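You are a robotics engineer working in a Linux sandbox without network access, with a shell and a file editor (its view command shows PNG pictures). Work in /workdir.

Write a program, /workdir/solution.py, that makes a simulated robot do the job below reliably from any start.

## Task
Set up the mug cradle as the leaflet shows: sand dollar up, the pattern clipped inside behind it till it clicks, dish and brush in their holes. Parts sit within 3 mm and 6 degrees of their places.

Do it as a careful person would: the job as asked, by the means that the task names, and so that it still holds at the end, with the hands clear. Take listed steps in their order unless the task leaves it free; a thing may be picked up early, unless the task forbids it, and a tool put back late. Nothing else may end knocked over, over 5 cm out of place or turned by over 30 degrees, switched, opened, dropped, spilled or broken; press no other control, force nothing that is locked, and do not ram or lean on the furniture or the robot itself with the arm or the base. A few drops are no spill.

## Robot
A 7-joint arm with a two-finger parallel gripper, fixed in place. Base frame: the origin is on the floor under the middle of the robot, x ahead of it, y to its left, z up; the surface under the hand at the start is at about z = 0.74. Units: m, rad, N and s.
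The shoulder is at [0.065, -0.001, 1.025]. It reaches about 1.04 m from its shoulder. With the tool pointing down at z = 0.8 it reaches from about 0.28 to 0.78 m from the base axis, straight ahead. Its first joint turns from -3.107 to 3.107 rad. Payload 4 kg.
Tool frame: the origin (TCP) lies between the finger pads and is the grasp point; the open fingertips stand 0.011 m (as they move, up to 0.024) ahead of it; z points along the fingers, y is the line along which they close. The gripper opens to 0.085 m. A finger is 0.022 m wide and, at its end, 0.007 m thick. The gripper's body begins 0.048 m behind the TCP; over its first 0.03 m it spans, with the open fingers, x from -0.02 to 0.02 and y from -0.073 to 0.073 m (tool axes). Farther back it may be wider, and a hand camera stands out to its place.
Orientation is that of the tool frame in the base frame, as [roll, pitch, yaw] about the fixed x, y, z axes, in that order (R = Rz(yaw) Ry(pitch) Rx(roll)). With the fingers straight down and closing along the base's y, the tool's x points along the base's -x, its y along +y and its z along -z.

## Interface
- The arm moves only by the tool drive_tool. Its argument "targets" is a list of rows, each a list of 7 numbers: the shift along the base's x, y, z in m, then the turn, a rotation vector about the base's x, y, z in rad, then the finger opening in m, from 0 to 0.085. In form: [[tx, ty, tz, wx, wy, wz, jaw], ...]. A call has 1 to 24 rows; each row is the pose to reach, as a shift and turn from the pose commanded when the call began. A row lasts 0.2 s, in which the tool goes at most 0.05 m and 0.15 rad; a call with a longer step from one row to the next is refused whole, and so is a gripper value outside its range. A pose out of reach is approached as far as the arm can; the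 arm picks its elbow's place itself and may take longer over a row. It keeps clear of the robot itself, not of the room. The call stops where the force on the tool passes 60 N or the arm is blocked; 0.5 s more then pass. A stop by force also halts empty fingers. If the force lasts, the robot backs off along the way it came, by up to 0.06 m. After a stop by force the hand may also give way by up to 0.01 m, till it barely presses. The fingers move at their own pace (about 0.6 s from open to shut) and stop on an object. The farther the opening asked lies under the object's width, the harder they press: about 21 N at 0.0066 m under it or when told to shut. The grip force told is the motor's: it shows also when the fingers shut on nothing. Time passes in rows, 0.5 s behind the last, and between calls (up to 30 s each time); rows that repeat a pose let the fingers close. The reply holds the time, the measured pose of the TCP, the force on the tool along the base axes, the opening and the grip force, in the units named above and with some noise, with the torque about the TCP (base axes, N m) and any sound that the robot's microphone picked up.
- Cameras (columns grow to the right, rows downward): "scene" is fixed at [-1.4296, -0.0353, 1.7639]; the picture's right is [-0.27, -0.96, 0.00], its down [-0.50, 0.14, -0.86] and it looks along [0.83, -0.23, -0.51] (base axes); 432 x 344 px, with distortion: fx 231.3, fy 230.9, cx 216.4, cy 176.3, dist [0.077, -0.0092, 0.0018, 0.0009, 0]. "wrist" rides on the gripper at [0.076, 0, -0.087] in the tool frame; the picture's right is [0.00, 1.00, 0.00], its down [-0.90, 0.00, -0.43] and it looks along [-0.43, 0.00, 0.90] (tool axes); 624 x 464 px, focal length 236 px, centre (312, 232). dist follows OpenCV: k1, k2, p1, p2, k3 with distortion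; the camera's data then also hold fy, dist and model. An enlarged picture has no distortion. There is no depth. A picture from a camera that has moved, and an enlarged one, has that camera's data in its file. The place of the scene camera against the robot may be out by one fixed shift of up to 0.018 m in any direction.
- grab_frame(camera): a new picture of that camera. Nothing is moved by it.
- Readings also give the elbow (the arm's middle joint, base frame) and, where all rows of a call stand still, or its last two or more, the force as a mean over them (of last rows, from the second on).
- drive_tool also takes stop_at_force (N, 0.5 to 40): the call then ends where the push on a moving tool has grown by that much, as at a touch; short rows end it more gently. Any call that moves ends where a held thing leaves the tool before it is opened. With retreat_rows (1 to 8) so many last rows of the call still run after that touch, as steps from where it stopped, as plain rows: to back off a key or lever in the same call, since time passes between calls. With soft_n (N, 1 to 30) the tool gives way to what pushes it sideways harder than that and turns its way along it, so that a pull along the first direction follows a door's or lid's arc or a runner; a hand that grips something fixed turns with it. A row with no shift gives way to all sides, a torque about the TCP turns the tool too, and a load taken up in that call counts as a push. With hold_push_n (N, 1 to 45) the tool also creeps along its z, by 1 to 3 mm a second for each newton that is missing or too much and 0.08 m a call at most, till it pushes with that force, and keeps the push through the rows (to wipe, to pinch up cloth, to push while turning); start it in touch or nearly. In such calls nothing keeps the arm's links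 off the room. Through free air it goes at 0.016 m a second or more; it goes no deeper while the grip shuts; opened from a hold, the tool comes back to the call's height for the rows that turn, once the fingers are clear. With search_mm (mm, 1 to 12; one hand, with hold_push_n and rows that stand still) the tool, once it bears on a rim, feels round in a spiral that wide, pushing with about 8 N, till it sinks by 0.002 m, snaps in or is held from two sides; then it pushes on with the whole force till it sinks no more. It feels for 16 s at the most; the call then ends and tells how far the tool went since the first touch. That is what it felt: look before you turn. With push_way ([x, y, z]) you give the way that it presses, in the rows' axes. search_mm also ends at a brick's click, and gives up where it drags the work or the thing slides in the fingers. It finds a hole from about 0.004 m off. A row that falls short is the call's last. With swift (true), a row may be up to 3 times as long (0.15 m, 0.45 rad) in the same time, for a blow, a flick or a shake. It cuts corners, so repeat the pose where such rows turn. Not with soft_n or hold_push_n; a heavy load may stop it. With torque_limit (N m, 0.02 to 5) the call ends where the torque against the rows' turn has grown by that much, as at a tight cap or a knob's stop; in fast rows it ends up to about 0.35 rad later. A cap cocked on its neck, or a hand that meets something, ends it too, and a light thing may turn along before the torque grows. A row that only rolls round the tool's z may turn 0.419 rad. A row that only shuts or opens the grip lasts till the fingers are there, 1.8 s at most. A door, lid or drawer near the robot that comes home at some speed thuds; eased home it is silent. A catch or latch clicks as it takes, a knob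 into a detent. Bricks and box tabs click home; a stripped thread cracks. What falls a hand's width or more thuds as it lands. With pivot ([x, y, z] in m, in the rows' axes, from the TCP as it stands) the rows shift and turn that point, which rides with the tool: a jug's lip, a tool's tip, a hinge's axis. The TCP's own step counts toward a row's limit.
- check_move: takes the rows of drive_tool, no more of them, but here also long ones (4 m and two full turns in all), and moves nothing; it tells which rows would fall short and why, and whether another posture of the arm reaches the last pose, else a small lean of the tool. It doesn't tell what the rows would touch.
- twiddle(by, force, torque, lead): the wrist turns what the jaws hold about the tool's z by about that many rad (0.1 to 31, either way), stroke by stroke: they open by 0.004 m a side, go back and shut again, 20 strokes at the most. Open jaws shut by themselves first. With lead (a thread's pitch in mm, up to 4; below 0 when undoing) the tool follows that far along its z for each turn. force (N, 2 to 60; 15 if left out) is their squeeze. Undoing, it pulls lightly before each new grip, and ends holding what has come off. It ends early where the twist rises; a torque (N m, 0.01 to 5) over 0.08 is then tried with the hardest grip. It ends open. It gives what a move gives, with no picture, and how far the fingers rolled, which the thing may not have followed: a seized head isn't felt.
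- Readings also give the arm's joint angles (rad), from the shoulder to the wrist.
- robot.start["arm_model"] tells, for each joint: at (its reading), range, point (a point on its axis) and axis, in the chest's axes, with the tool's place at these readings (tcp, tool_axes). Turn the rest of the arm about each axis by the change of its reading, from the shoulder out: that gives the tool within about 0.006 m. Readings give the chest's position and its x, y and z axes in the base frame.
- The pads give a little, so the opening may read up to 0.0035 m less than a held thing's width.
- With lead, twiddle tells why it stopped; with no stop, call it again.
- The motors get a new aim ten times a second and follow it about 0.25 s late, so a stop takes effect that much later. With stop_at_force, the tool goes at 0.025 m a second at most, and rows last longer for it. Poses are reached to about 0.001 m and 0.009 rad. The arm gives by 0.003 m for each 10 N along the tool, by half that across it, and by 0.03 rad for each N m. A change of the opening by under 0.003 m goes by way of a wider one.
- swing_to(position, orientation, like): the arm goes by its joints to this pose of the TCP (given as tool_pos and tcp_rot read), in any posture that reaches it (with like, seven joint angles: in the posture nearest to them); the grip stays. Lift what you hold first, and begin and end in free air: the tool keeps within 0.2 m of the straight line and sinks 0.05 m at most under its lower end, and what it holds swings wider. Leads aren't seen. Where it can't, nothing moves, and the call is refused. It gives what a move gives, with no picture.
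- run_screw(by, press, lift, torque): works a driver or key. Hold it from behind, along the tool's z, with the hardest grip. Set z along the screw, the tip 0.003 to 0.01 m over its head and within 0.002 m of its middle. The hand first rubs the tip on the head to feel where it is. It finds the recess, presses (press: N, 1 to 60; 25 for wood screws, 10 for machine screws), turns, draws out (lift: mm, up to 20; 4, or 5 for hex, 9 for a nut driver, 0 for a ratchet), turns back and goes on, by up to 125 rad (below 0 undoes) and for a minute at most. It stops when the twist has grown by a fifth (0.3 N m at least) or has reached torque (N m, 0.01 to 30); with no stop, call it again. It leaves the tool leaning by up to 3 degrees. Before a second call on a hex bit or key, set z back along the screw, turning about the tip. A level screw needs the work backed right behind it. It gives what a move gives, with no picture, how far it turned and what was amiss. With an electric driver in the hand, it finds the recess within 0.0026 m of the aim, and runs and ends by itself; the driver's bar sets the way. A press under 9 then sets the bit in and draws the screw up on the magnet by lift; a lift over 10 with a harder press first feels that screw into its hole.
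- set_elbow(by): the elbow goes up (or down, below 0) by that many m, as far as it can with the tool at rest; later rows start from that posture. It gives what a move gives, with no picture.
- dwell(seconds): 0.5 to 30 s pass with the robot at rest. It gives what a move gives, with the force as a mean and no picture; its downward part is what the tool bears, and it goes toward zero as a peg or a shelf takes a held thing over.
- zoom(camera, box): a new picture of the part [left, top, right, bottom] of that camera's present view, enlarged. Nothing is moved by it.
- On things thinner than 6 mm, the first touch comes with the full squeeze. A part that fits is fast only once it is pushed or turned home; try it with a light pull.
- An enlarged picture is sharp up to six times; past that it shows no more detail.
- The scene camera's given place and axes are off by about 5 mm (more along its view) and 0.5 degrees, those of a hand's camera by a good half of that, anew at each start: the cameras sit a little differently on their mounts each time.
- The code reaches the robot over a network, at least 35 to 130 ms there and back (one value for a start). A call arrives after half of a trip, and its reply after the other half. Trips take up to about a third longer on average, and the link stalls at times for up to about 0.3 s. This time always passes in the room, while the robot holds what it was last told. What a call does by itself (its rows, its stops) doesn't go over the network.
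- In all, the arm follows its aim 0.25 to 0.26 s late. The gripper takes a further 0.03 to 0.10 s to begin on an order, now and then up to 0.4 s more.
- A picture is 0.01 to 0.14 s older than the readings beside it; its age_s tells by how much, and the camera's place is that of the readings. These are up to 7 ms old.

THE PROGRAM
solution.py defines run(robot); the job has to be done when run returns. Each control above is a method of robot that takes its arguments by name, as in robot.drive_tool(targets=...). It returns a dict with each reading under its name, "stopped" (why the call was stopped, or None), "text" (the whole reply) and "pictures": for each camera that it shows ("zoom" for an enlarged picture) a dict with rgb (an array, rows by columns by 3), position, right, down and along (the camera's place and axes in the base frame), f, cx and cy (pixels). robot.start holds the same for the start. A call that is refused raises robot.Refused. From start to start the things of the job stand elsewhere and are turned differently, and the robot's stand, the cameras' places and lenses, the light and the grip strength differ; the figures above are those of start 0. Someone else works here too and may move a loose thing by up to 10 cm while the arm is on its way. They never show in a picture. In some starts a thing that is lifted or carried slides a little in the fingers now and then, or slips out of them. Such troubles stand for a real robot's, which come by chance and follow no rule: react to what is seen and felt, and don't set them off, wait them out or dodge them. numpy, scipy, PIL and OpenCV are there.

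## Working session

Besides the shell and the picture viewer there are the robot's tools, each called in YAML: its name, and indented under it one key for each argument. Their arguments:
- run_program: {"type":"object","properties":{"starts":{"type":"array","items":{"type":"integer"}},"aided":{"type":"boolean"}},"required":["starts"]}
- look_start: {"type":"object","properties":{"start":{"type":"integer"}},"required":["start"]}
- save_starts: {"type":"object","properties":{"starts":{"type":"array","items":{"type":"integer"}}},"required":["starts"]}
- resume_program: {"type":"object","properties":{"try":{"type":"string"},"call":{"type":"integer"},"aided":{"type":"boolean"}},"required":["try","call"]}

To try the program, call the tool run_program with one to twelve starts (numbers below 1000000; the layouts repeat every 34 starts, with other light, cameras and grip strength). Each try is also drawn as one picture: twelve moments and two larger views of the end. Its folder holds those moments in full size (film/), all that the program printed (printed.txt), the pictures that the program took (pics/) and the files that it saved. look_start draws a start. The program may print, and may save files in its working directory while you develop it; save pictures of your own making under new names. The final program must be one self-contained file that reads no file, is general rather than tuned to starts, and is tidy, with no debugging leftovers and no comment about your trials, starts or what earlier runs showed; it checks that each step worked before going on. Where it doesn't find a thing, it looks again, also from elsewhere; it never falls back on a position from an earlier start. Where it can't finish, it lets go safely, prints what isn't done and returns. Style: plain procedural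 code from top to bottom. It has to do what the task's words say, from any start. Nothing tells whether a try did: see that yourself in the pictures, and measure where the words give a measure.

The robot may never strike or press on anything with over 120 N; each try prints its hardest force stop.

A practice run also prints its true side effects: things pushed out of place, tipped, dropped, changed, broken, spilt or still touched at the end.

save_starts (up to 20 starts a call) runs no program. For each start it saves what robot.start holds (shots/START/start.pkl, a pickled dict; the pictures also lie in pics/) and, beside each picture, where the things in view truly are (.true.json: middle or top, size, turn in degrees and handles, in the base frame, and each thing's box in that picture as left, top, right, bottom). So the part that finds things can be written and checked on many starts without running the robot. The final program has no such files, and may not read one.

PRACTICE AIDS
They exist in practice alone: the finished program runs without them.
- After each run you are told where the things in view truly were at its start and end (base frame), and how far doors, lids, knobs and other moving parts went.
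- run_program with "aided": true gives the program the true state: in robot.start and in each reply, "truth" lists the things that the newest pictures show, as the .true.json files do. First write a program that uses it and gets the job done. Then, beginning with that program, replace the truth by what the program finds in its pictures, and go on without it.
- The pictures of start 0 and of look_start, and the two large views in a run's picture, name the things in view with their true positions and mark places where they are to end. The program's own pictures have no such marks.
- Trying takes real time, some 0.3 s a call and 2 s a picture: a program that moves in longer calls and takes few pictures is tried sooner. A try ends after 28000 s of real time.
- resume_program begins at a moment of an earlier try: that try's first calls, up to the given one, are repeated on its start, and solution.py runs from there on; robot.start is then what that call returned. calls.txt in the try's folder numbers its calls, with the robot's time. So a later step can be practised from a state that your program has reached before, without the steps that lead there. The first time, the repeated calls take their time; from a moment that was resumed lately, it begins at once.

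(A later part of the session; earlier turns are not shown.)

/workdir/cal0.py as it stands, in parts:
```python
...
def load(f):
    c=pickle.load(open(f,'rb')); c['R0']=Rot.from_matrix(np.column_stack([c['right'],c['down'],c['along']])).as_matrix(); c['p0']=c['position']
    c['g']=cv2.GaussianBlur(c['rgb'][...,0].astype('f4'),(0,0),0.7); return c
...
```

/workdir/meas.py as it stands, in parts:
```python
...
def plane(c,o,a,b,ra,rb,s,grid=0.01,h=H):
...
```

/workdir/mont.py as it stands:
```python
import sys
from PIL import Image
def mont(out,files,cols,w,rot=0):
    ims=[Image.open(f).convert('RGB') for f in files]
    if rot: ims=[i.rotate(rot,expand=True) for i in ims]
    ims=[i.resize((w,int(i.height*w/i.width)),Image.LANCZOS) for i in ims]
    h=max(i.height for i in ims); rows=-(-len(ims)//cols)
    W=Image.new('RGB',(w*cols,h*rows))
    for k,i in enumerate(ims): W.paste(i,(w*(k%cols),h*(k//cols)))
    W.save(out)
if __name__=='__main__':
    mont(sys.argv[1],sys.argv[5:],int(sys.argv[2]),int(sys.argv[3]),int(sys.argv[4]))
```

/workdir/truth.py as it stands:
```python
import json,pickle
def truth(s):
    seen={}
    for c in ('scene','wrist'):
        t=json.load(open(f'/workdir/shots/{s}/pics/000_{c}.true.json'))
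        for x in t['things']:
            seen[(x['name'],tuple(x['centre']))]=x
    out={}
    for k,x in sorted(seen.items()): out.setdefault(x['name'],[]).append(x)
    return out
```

View /workdir/pics/a.png

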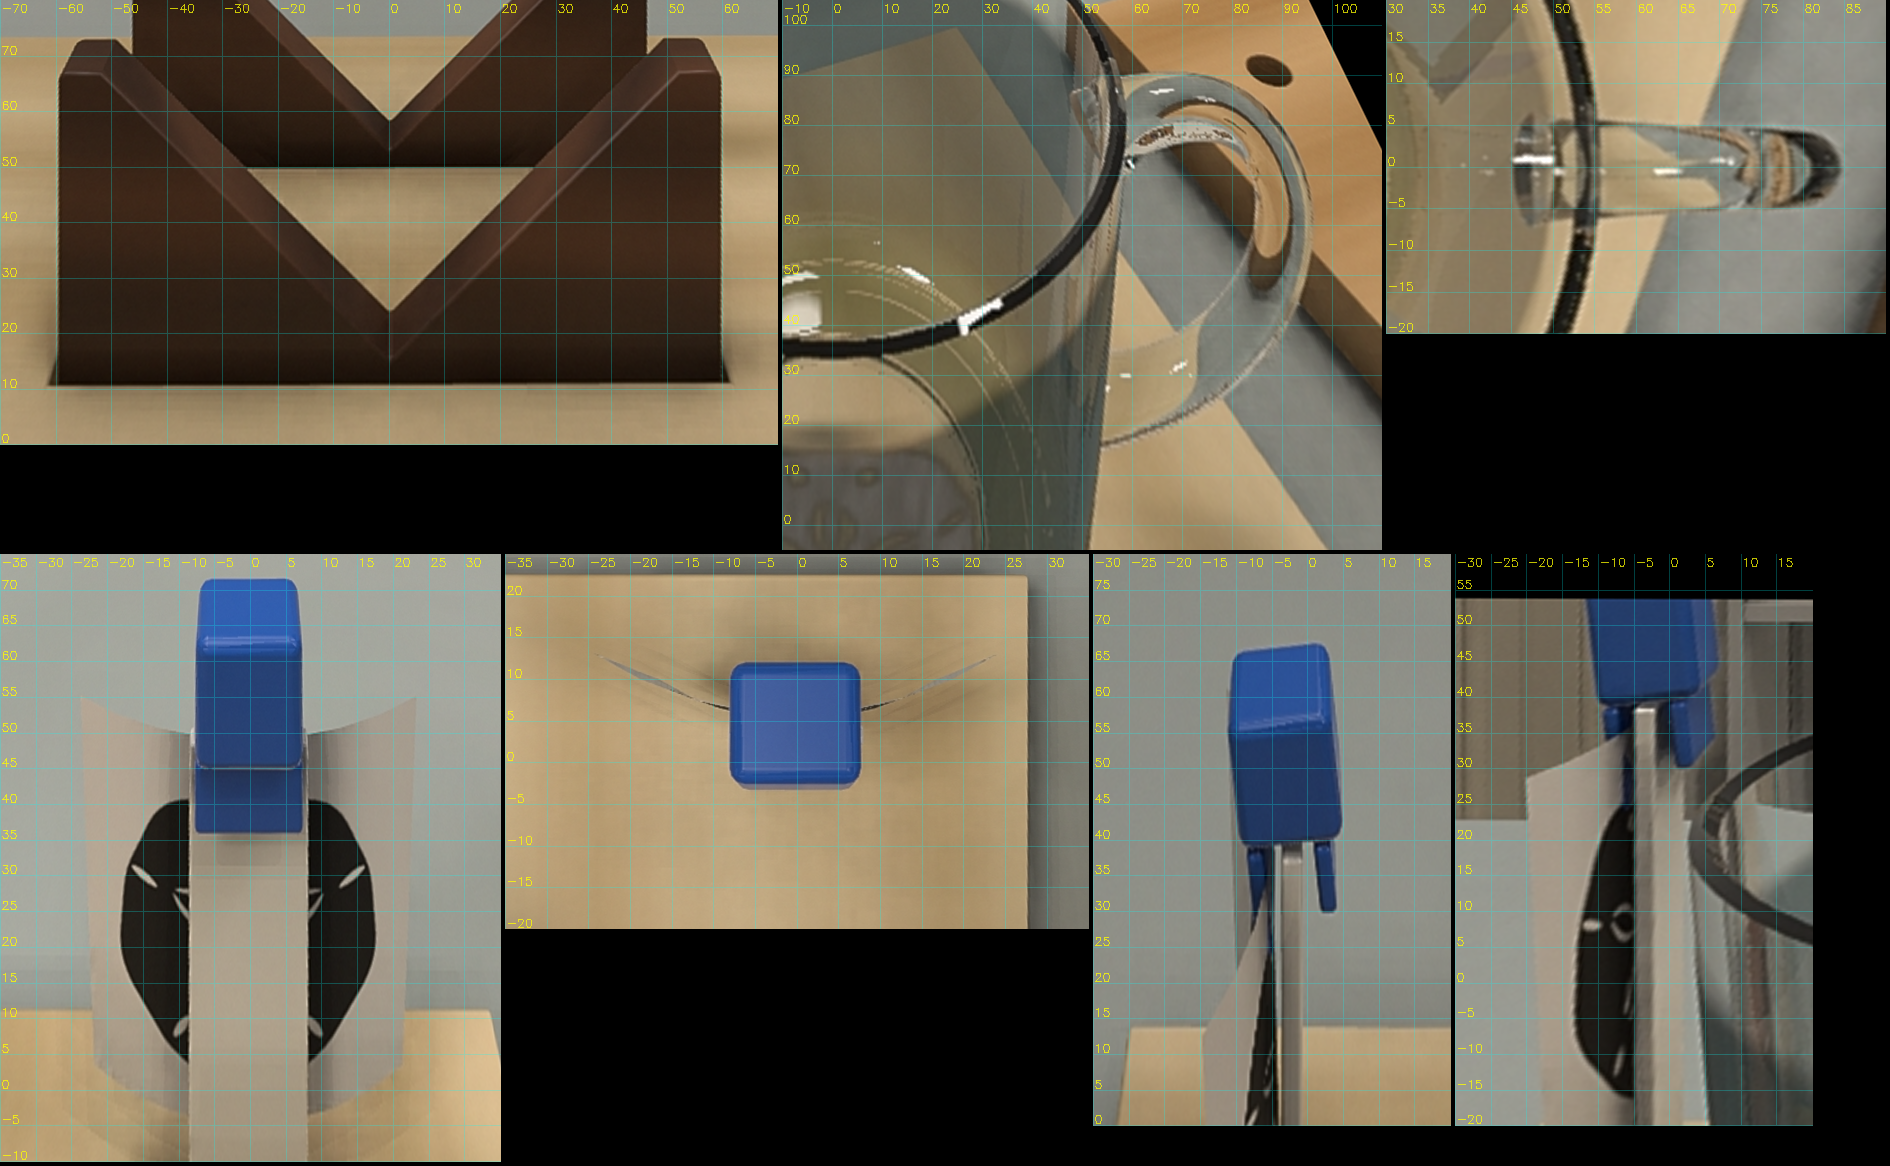

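```bash
mkdir -p /workdir/src; cd /workdir; cat > src/10_geometry.py <<'E'
"""Sets up the glass painting cradle: saddles, pegs, mug, pattern clip, dish and brush.

Poses are 4 x 4 matrices in the robot's base frame; lengths are in metres.
"""
import cv2
import numpy as np
from scipy.ndimage import gaussian_filter1d
from scipy.spatial.transform import Rotation

MM = 0.001
DEG = np.pi / 180
X, Y, Z = np.eye(3)
TABLE = 0.74
WIDE = 0.085

state = {}


class Trouble(Exception):
    """A step did not work out."""


# ---------------------------------------------------------------- geometry

def unit(v):
    return v / (np.linalg.norm(v, axis=-1, keepdims=True) + 1e-12)


def shift(v):
    pose = np.eye(4)
    pose[:3, 3] = v
    return pose


def turn(rotvec):
    pose = np.eye(4)
    pose[:3, :3] = cv2.Rodrigues(np.asarray(rotvec, float))[0]
    return pose


def rotvec_of(pose):
    return Rotation.from_matrix(pose[:3, :3]).as_rotvec()


def frame(origin, z, x):
    """The pose at origin with the given z axis and its x axis as near to x as can be."""
    z = unit(np.asarray(z, float))
    x = unit(x - z * (x @ z))
    pose = shift(origin)
    pose[:3, :3] = np.column_stack([x, np.cross(z, x), z])
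    return pose


def inverse(pose):
    return np.linalg.inv(pose)


def apply(pose, points):
    return np.asarray(points) @ pose[:3, :3].T + pose[:3, 3]


def heading(angle):
    return np.stack([np.cos(angle), np.sin(angle), np.zeros_like(angle)], -1)


def bearing(v):
    return np.arctan2(v[1], v[0])


def angle_between(a, b):
    return np.arccos(np.clip(unit(a) @ unit(b), -1, 1))


def gap(a, b):
    """Distance and angle between two poses."""
    return np.linalg.norm(a[:3, 3] - b[:3, 3]), np.linalg.norm(rotvec_of(inverse(a) @ b))


def ring(radius, z, count=36):
    return heading(np.arange(count) * 2 * np.pi / count) * radius + Z * z


def box(xs, ys, zs):
    return np.array([[x, y, z] for x in xs for y in ys for z in zs], float)


def lathe(profile):
    """The points of a round convex body from (radius, height) pairs in mm."""
    return np.vstack([ring(r, z) for r, z in profile]) * MM


E
cat > src/20_models.py <<'E'
# ---------------------------------------------------------------- the kit

# The cradle's frame lies in the middle of the base's top face; the mug's mouth faces +x.
BASE_HALF = np.array([134.6, 104.6]) * MM
BASE_THICK = 20 * MM
BOARD_THICK = 18 * MM
SLOTS = np.array([[-52, -12, 0], [-0.1, -12, 0]]) * MM
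SLOT_HALF = np.array([6.7, 60.6]) * MM
HOLES = {"foot peg": (np.array([-92, -12, 0]) * MM, 8.6 * MM),
         "handle peg": (np.array([-17.6, 77.5, 0]) * MM, 8.6 * MM),
         "dish": (np.array([87.8, -49.9, 0]) * MM, 25.7 * MM),
         "brush": (np.array([97.8, 60, 0]) * MM, 6.8 * MM)}

# Each shape is a list of convex pieces, with z up as the part stands on its board.
HORN = np.array([[x, y, z] for x in (-6, 6) for y, z in ((0, 0), (60, 0), (60, 67), (52, 67), (0, 15))]) * MM
SHAPES = {
    "saddle": [HORN, HORN * [1, -1, 1]],
    "peg": [lathe([(7, 0), (8, 1), (8, 82), (7, 83)])],
    "dish": [lathe([(25, 0), (25, 24)])],
    "brush": [lathe([(6, 0), (6, 100)])],
    "clip": [box((-8, 8), (-7.5, 7.5), (0, 18)) * MM],
}
RIM_RADIUS = 54.4 * MM
MUG_HEIGHT = 94 * MM
TAPER = 6 * DEG


E
cat > src/30_arm.py <<'E'
# ---------------------------------------------------------------- the arm

def forward(joints):
    """The tool's pose, and a point on each joint's axis with that axis."""
    model = state["arm"]
    chain, points, axes = state["chest"], [], []
    for point, axis, angle in zip(model["point"], model["axis"], joints - model["at"]):
        points.append(apply(chain, point))
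        axes.append(chain[:3, :3] @ axis)
        link = turn(axis * angle)
        link[:3, 3] = point - link[:3, :3] @ point
        chain = chain @ link
    return chain @ model["tool"], np.array(points), np.array(axes)


def solve_joints(pose, seed):
    """Joint angles near the seed that reach the pose, or None."""
    low, high = state["arm"]["range"].T
    weight = np.array([1, 1, 0.4, 1, 1, 1, 1])
    joints = np.array(seed, float)
    for _ in range(40):
        tool, points, axes = forward(joints)
        error = np.r_[pose[:3, 3] - tool[:3, 3], 0.3 * rotvec_of(pose @ inverse(tool))]
        if np.linalg.norm(error) < 0.3 * MM:
            return joints
        jacobian = np.vstack([np.cross(axes, tool[:3, 3] - points).T, 0.3 * axes.T]) * weight
        step = weight * (jacobian.T @ np.linalg.solve(jacobian @ jacobian.T + 1e-4 * np.eye(6), error))
        joints = np.clip(joints + step * min(1, 0.5 / abs(step).max()), low + 0.08, high - 0.08)
    return None


def strain(joints):
    """How near a posture is to the joints' ends, a low elbow or a straight wrist."""
    low, high = state["arm"]["range"].T
    return np.sum(((2 * joints - low - high) / (high - low)) ** 8) + joints[2] ** 2 + np.exp(-(joints[5] / 0.3) ** 2)


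def postures(pose):
    """The elbow-up postures that reach a pose, the easiest first."""
    wrist = pose[:3, 3] - 0.31 * pose[:3, 2] - state["shoulder"]
    bend = np.arccos(np.clip((wrist @ wrist - 0.421 ** 2 - 0.314 ** 2) / (2 * 0.421 * 0.314), -0.8, 0.98))
    lean = angle_between(wrist, Z) - np.arctan2(0.314 * np.sin(bend), 0.421 + 0.314 * np.cos(bend))
    seed = np.array([bearing(wrist), lean, 0, bend, 0, 0, 0])
    tool, _, axes = forward(seed)
    local = frame(np.zeros(3), axes[4], np.cross(axes[5], axes[4]))
    a, b, c = Rotation.from_matrix((inverse(local) @ pose @ inverse(tool) @ local)[:3, :3]).as_euler("ZYZ")
    c *= np.sign(axes[4] @ axes[6])
    found = []
    for angles in ([a, b, c], [a + np.pi, -b, c + np.pi]):
        seed[4:] = (np.array(angles) + np.pi) % (2 * np.pi) - np.pi
        joints = solve_joints(pose, seed)
        if joints is not None:
            found.append(joints)
    return sorted(found, key=strain)


def note(reply):
    """Keeps the readings of a reply."""
    tool = shift(reply["tool_pos"])
    tool[:3, :3] = Rotation.from_euler("xyz", reply["tcp_rot"]).as_matrix()
    state.update(tool=tool, joints=np.array(reply["joint angles"]), opening=reply["opening"],
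                 force=np.array(reply["contact_force"]))
    return reply


def drive(robot, poses, **options):
    """Drives the tool through the poses, one to a row; ends early where a call is stopped."""
    origin = state["tool"]
    for first in range(0, len(poses), 24):
        part = poses[first:first + 24]
        rows = [np.r_[p[:3, 3] - origin[:3, 3], rotvec_of(p @ inverse(origin)), state["jaw"]].tolist() for p in part]
        reply = note(robot.drive_tool(targets=rows, **options))
        if reply["stopped"]:
            break
        origin = part[-1]
    return reply


def line(start, end, step=0.04):
    """Poses along the straight way from start to end."""
    distance, angle = gap(start, end)
    count = max(1, int(np.ceil(max(distance / step, angle / 0.13))))
    twist = rotvec_of(inverse(start) @ end)
    return [shift((end[:3, 3] - start[:3, 3]) * k) @ start @ turn(twist * k) for k in np.arange(1, count + 1) / count]


def move(robot, pose, step=0.04, **options):
    return drive(robot, line(state["tool"], pose, step), **options)


def settle(robot, pose, step=0.03):
    """Moves to a pose in free air and takes out what error is left."""
    for _ in range(3):
        reply = move(robot, pose, step)
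        distance, angle = gap(state["tool"], pose)
        if reply["stopped"] or (distance < 0.25 * MM and angle < 0.003):
            break
    return reply


def set_jaw(robot, opening, rows=2):
    state["jaw"] = opening
    return drive(robot, [state["tool"]] * rows)


def begin(robot):
    start = robot.start
    model = {key: np.array(start["arm_model"][key], float) for key in ("at", "range", "point", "axis", "tcp", "tool_axes")}
    model["axis"] = unit(model["axis"])
    model["tool"] = frame(model["tcp"], model["tool_axes"][2], model["tool_axes"][0])
    axes = np.array(start["chest axes"], float)
    state.clear()
    state.update(arm=model, chest=frame(start["chest position"], axes[2], axes[0]), jaw=WIDE, table=TABLE)
    state["shoulder"] = apply(state["chest"], [*model["point"][0, :2], model["point"][1, 2]])
    note(start)
    picture = start["pictures"].get("wrist") or robot.grab_frame(camera="wrist")["pictures"]["wrist"]
    state["lens"] = {"f": picture["f"], "centre": np.array([picture["cx"], picture["cy"]]),
                     "size": np.array(picture["rgb"].shape[1::-1])}
    state["eye"] = inverse(state["tool"]) @ frame(picture["position"], picture["along"], np.array(picture["right"]))


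E
cat > src/40_camera.py <<'E'
# ---------------------------------------------------------------- the hand camera

def project(view, points, eye=None):
    """Where points of the base frame lie in a picture."""
    local = apply(inverse(view["tool"] @ (state["eye"] if eye is None else eye)), points)
    return view["f"] * local[..., :2] / np.maximum(local[..., 2:], 0.005) + view["centre"]


def on_level(view, pixels, height):
    """Where the rays through the pixels meet a level plane."""
    camera = view["tool"] @ state["eye"]
    flat = (np.asarray(pixels, float) - view["centre"]) / view["f"]
    rays = flat @ camera[:3, :2].T + camera[:3, 2]
    return camera[:3, 3] + rays * (height - camera[2, 3]) / np.minimum(rays[..., 2:], -1e-3)


def sample(image, pixels):
    pixels = pixels.astype(np.float32)
    return cv2.remap(image, pixels[..., 0], pixels[..., 1], cv2.INTER_LINEAR)


def silhouette(view, pieces, pose):
    """The mask that convex pieces cover in a picture."""
    mask = np.zeros(view["rgb"].shape[:2], np.uint8)
    for piece in pieces:
        pixels = np.clip(project(view, apply(pose, piece)), -1e4, 1e4)
        cv2.fillConvexPoly(mask, cv2.convexHull(np.round(pixels * 8).astype(np.int32)), 1, shift=3)
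    return mask


def fingertip(opening):
    """How far the fingertips stand ahead of the TCP."""
    return -0.033 + np.sqrt(0.057 ** 2 - (opening / 2 - 0.006) ** 2)


def hand_pieces(opening):
    half, tip = opening / 2, fingertip(opening)
    pad = box((-0.012, 0.012), (half - 0.0005, half + 0.012), (tip - 0.04, tip + 0.001))
    link = np.vstack([box((-0.016, 0.016), (half, half + 0.03), (tip - 0.036,)),
                      box((-0.021, 0.021), (half - 0.003, half + 0.034), (tip - 0.048,)),
                      box((-0.021, 0.021), (0.005, 0.075), (-0.085,))])
    palm = box((-0.03, 0.03), (-0.035, 0.035), (-0.09, -0.06))
    return [pad, pad * [1, -1, 1], link, link * [1, -1, 1], palm]


def make_view(picture, tool, opening):
    view = {"rgb": cv2.GaussianBlur(picture["rgb"].astype(np.float32), (0, 0), 0.7), "tool": tool,
            "f": picture["f"], "centre": np.array([picture["cx"], picture["cy"]]) - 0.5}
    view["free"] = 1 - silhouette(view, hand_pieces(opening), tool).astype(np.float32)
    return view


def snap(robot, points=None):
    """Takes a picture with the hand camera, enlarged round the points if any are given."""
    if points is None:
        picture = robot.grab_frame(camera="wrist")["pictures"]["wrist"]
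    else:
        size = state["lens"]["size"]
        pixels = np.clip(project({**state["lens"], "tool": state["tool"]}, points), 0, size)
        half = size / 2 * np.clip(np.max((np.ptp(pixels, axis=0) + 12) / size), 0.2, 1)
        middle = np.clip((pixels.min(0) + pixels.max(0)) / 2, half, size - half)
        window = [int(round(v)) for v in (*(middle - half), *(middle + half))]
        picture = robot.zoom(camera="wrist", box=window)["pictures"]["zoom"]
    return make_view(picture, state["tool"], state["opening"])


def image_normals(view, points, tangents, outward):
    """The pixels of edge points, and the edges' outward normals in the picture."""
    pixels = project(view, points)
    normals = unit(project(view, points + 1e-4 * tangents) - pixels)[:, ::-1] * [1, -1]
    side = np.sum(normals * (project(view, points + 1e-4 * outward) - pixels), 1)
    return pixels, normals * np.where(side < 0, -1, 1)[:, None]


def search_edges(view, points, pixels, normals, reach, response, least):
    """Looks along each normal for the peak of a response; gives the matches as a dict."""
    offsets = np.arange(-reach - 4, reach + 4.01, 0.25)
    track = pixels[:, None] + offsets[None, :, None] * normals[:, None]
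    score = response(track)[:, 16:-16]
    offsets = offsets[16:-16]
    peak = np.argmax(score * (1 - 0.4 * (offsets / reach) ** 2), 1)
    rows = np.arange(len(peak))
    for _ in range(4):
        peak = np.clip(peak, 1, len(offsets) - 2)
        around = score[rows[:, None], peak[:, None] + [-1, 0, 1]]
        summit, peak = peak, peak + np.argmax(around, 1) - 1
    before, at, after = around.T
    found = offsets[summit] + 0.125 * (after - before) / np.maximum(2 * at - before - after, 1e-6)
    visible = sample(view["free"], track[:, 8:-8]).min(1) > 0.99
    good = visible & (at > least) & (summit == peak)
    return {"view": view, "points": points[good], "normals": normals[good], "visible": int(visible.sum()),
            "pixels": (pixels + found[:, None] * normals)[good]}


def misfit(matches, pose, eye=None):
    """How far, in pixels, the model's edges lie from the matched ones."""
    return np.concatenate([np.sum((project(m["view"], apply(pose, m["points"]), eye) - m["pixels"]) * m["normals"], 1)
                           for m in matches])


def robust_fit(residual, values, spread, scale):
    """Gauss-Newton with outlier weights; spread is how far each value may be expected from zero."""
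    for _ in range(5):
        error = residual(values)
        jacobian = np.column_stack([(residual(values + 1e-5 * e) - error) / 1e-5 for e in np.eye(len(values))]) * spread
        weight = 0.25 / (scale ** 2 + error ** 2)
        normal = jacobian.T @ (jacobian * weight[:, None]) + np.eye(len(values))
        values = values - spread * np.linalg.solve(normal, jacobian.T @ (weight * error) + values / spread)
    return values


def nudge(values):
    return shift(values[:3]) @ turn(values[3:6])


def agreement(matches, pose, within=1.0):
    """The share of the visible model edges that were found where the pose puts them."""
    return np.sum(abs(misfit(matches, pose)) < within) / max(sum(m["visible"] for m in matches), 20)


E
cat > src/50_base.py <<'E'
# ---------------------------------------------------------------- finding the cradle base

def rectangle_edges(middle, half, spacing):
    points, normals = [], []
    for across, along, (a, b) in ((X, Y, half), (Y, X, half[::-1])):
        for side in (-1, 1):
            for t in np.linspace(-b + 3 * MM, b - 3 * MM, max(5, int(2 * b / spacing))):
                points.append(middle + side * a * across + t * along)
                normals.append(side * across)
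    return np.array(points), np.array(normals)


def base_edges():
    """Points on the edges of the base's top face, with normals towards the bright wood."""
    edges = [rectangle_edges(slot, SLOT_HALF, 5 * MM) for slot in SLOTS]
    edges += [(middle + ring(radius, 0, 24), ring(1, 0, 24)) for middle, radius in HOLES.values()]
    points, normals = rectangle_edges(np.zeros(3), BASE_HALF, 10 * MM)
    edges.append((points, -normals))
    return np.vstack([e[0] for e in edges]), np.vstack([e[1] for e in edges])


def match_base(view, pose, reach):
    points, normals = base_edges()
    outward = normals @ pose[:3, :3].T
    pixels, normals = image_normals(view, apply(pose, points), np.cross(outward, Z), outward)

    def brightening(track):
        return 4 * gaussian_filter1d(sample(view["rgb"], track) @ [0.8, 0.4, -0.2], 1.6, axis=1, order=1)

    return search_edges(view, points, pixels, normals, reach, brightening, 3)


def spot_base(view):
    """The likeliest pose of the base in a picture, and its score up to 1."""
    cell, half = 2.5 * MM, 72
    middle = on_level(view, [view["rgb"].shape[1] / 2, view["rgb"].shape[0] / 3], state["table"] + BASE_THICK)
    steps = np.arange(-220, 220) * cell
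    ground = middle + steps[None, :, None] * X + steps[:, None, None] * Y
    pixels = project(view, ground)
    rgb, free = sample(view["rgb"], pixels), sample(view["free"], pixels) > 0.99
    wood = (np.clip(((rgb[..., 0] - rgb[..., 2]) / (rgb[..., 0] + 10) - 0.15) / 0.15, 0, 1) * free).astype(np.float32)
    disc = cv2.getStructuringElement(cv2.MORPH_ELLIPSE, (11, 11))
    grey = rgb[..., :2].mean(2)
    closed = cv2.morphologyEx(grey, cv2.MORPH_CLOSE, disc)
    dark = np.clip((closed - grey) / (closed + 10), 0, 0.3) * cv2.morphologyEx(wood, cv2.MORPH_CLOSE, disc) * free
    x, y = np.meshgrid(*[np.arange(-half, half + 1) * cell] * 2)
    face = ((abs(x) < BASE_HALF[0]) & (abs(y) < BASE_HALF[1])).astype(np.float32)
    cuts = sum((abs(x - s[0]) < SLOT_HALF[0]) & (abs(y - s[1]) < SLOT_HALF[1]) for s in SLOTS).astype(np.float32)
    for centre, radius in HOLES.values():
        cuts += 3 * (np.hypot(x - centre[0], y - centre[1]) < radius) * (radius < 0.01)
    cuts = (cuts / cuts.sum() - face / face.sum()) / 0.3
    best = (-1, None)
    for degrees in range(0, 360, 4):
        spin = cv2.getRotationMatrix2D((half, half), -degrees, 1)
        score = (cv2.matchTemplate(dark, cv2.warpAffine(cuts, spin, cuts.shape), cv2.TM_CCORR)
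                 * cv2.matchTemplate(wood, cv2.warpAffine(face / face.sum(), spin, cuts.shape), cv2.TM_CCORR))
        _, top, _, (column, row) = cv2.minMaxLoc(score)
        if top > best[0]:
            best = (top, shift(ground[row + half, column + half]) @ turn(Z * degrees * DEG))
    return best[1], best[0]


def fit_base(views, pose, reaches=(6, 4, 2, 1.5), calibrate=False):
    """Refines the base's pose; with calibrate also its height and the camera's place on the hand."""
    spread = np.r_[0.02, 0.02, 0.01 if calibrate else 1e-6, 1e-6, 1e-6, 0.1,
                   np.repeat([4 * MM, 0.01], 3) * (1 if calibrate else 1e-4)]
    values, eye = np.zeros(12), state["eye"]
    for reach in reaches:
        matches = [match_base(view, pose @ nudge(values), reach) for view in views]
        values = robust_fit(lambda v: misfit(matches, pose @ nudge(v), eye @ nudge(v[6:])), values, spread, reach / 5)
        if calibrate:
            state["eye"] = eye @ nudge(values[6:])
    return pose @ nudge(values), agreement(matches, pose @ nudge(values))


E
cat > dev.py <<'E'
import glob,pickle,types,time,sys,os
import numpy as np
np.set_printoptions(precision=2,suppress=True,linewidth=200)
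for f in sorted(glob.glob('/workdir/src/[0-9]*.py')): exec(compile(open(f).read(),f,'exec'))
from truth import truth
def start(s):
    d=pickle.load(open(f'/workdir/shots/{s}/start.pkl','rb')); begin(types.SimpleNamespace(start=d)); return d
def sheet(ims,cols,w=None,f='/workdir/pics/a.png'):
    ims=[np.clip(i,0,255).astype('u1') for i in ims]
    ims=[np.dstack([i]*3) if i.ndim==2 else i for i in ims]
    if w: ims=[cv2.resize(i,(w,int(i.shape[0]*w/i.shape[1])),interpolation=cv2.INTER_AREA) for i in ims]
    h=max(i.shape[0] for i in ims); w=max(i.shape[1] for i in ims)
    W=np.zeros((h*-(-len(ims)//cols),w*cols,3),'u1')
    for k,i in enumerate(ims): W[h*(k//cols):h*(k//cols)+i.shape[0],w*(k%cols):w*(k%cols)+i.shape[1]]=i
    cv2.imwrite(f,W[...,::-1])
def pp(T): return f"{np.round(T[:3,3]*1000,1)} {np.round(Rotation.from_matrix(T[:3,:3]).as_euler('xyz',degrees=True),1)}"
E
python3 - <<'E'
from dev import *
for s in range(34):
    d=start(s); v=make_view(d['pictures']['wrist'],state['tool'],0.085)
    t0=time.time(); p,sc=spot_base(v); t1=time.time(); p2,a=fit_base([v],p); b=truth(s)['cradle base'][0]
    print(s,round(sc,2),round(a,2),(p2[:2,3]-b['centre'][:2])*1000,round((bearing(p2[:,0])/DEG-b['yaw']+180)%360-180,1),end=' | ' if s%3<2 else '\n')
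print(t1-t0,time.time()-t1)
t0=time.time();print(postures(frame([.5,.3,.9],[0.5,0,-1],X)),time.time()-t0)
E
```

```text
0 0.7 0.97 [-3.85 -1.27] 0.4 | 1 0.68 0.97 [ 0.84 -3.13] -0.1 | 2 0.57 0.99 [3.87 1.71] 0.2
3 0.72 0.99 [-0.11 -0.43] 0.4 | 4 0.23 0.24 [-231.13  167.86] 80.6 | 5 0.72 1.0 [-1.21 -1.19] 0.4
6 0.66 0.6 [2.72 0.77] 0.0 | 7 0.69 0.77 [0.5  2.38] -0.5 | 8 0.32 0.18 [-253.65  243.52] 173.0
9 0.67 0.94 [-0.1  -0.68] 0.2 | 10 0.7 1.0 [3.33 1.05] 0.2 | 11 0.61 0.98 [-2.89  5.45] 0.1
12 0.43 0.72 [ 4.71 -4.58] -0.9 | 13 0.75 0.75 [0.12 1.28] 0.0 | 14 0.37 0.44 [-50.77  22.49] 179.1
15 0.74 0.95 [-1.24 -4.09] -0.4 | 16 0.67 0.98 [-0.65  0.69] 0.3 | 17 0.7 0.96 [ 3.38 -3.65] -0.1
18 0.71 1.0 [ 0.15 -1.59] -0.0 | 19 0.76 0.76 [6.42 0.51] -0.1 | 20 0.36 0.19 [-295.37  251.02] -102.0
21 0.67 1.0 [-1.97  0.14] -0.4 | 22 0.7 0.99 [ 1.42 -3.58] 0.2 | 23 0.77 1.0 [ 0.56 -0.1 ] 0.1
24 0.73 0.96 [-0.32  2.76] -0.1 | 25 0.74 1.0 [-0.43  2.27] 0.1 | 26 0.75 0.95 [-4.35 -5.53] 0.7
27 0.71 1.0 [-1.49  3.37] -0.3 | 28 0.76 0.99 [-0.35 -3.19] -0.0 | 29 0.74 1.0 [0.17 2.7 ] -0.1
30 0.73 0.73 [ 3.4  -3.97] 0.2 | 31 0.69 1.0 [-3.52 -2.2 ] -0.0 | 32 0.73 0.99 [ 1.5  -1.72] -0.0
33 0.72 0.99 [ 0.72 -3.91] -0.8 | 0.18374919891357422 0.021149873733520508
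[array([ 0.78,  0.49, -0.  ,  1.84,  0.64,  0.56, -1.29]), array([ 0.78,  0.49,  0.  ,  1.85, -2.5 , -0.55,  1.85])] 0.0014624595642089844
```

```bash
cd /workdir; cat >> dev.py <<'E'
NAMES={'saddle':'notched saddle','peg':'red peg','dish':'paint dish','brush':'chubby blue brush','clip':'pattern clip','mug':'frosted glass mug'}
def tpose(kind,x):
    T=shift([*x['centre'][:2],x['foot_top_z'][0]])@turn(Z*x['yaw']*DEG)
    if kind=='clip': T=T@shift([0,-0.002,0.063])
    if kind=='mug': T=T@shift([0.0205,0,0])@turn(Z*np.pi)
    return T
E
python3 - <<'E'
from dev import *
out={}
for s in range(34):
    d=start(s); v=make_view(d['pictures']['wrist'],state['tool'],0.085); t=truth(s)
    b=t['cradle base'][0]; B=shift([*b['centre'][:2],0.76])@turn(Z*b['yaw']*DEG)
    m=(silhouette(v,[box((-.12,.12),(-.09,.09),(0,))],B)*v['free'])>0
    wood=np.median(v['rgb'][m],0); out.setdefault('wood',[]).append(wood)
    for k in ('saddle','peg','dish','brush','clip'):
        for x in t.get(NAMES[k],[]):
            m=cv2.erode((silhouette(v,SHAPES[k],tpose(k,x))*v['free']).astype('u1'),np.ones((3,3)))>0
            if m.sum()>30: out.setdefault(k,[]).append(np.median(v['rgb'][m],0))
for k,a in out.items():
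    a=np.array(a,'f4'); h=cv2.cvtColor(a[None]/255,cv2.COLOR_RGB2HSV)[0]; h[:,0]=(h[:,0]+60)%360-60
    print(k,len(a),'rgb',np.percentile(a,[0,50,100],axis=0).astype(int).tolist(),'\n   H',np.percentile(h[:,0],[0,10,50,90,100]),'S',np.percentile(h[:,1],[0,10,50,90,100]),'V',np.percentile(h[:,2],[0,10,50,90,100]))
E
python3 mont.py pics/a.png 5 380 0 $(for s in $(seq 12 33); do echo shots/$s/pics/000_wrist.png; done)
```

```text
wood 34 rgb [[169, 132, 94], [213, 168, 119], [254, 219, 160]] 
   H [29.91 30.26 31.96 34.78 37.71] S [0.37 0.39 0.44 0.49 0.51] V [0.66 0.74 0.84 0.95 1.  ]
saddle 45 rgb [[58, 40, 26], [91, 66, 49], [209, 182, 137]] 
   H [22.33 23.13 25.66 29.13 42.57] S [0.28 0.36 0.44 0.52 0.58] V [0.23 0.28 0.36 0.47 0.82]
peg 48 rgb [[138, 63, 41], [175, 84, 59], [228, 135, 104]] 
   H [10.43 12.   13.3  16.66 18.96] S [0.53 0.55 0.66 0.7  0.74] V [0.54 0.58 0.69 0.78 0.89]
dish 18 rgb [[112, 106, 93], [138, 128, 114], [254, 254, 252]] 
   H [ 6.13 32.95 40.91 44.53 54.57] S [0.01 0.07 0.17 0.23 0.32] V [0.44 0.46 0.54 0.68 1.  ]
brush 11 rgb [[57, 71, 93], [70, 93, 110], [190, 180, 163]] 
   H [ 37.73  52.43 205.82 208.93 218.1 ] S [0.03 0.07 0.36 0.5  0.54] V [0.36 0.37 0.43 0.52 0.75]
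clip 14 rgb [[42, 59, 96], [51, 82, 127], [99, 132, 207]] 
   H [213.45 214.26 219.05 221.19 223.37] S [0.28 0.54 0.58 0.63 0.66] V [0.38 0.4  0.5  0.63 0.81]
```

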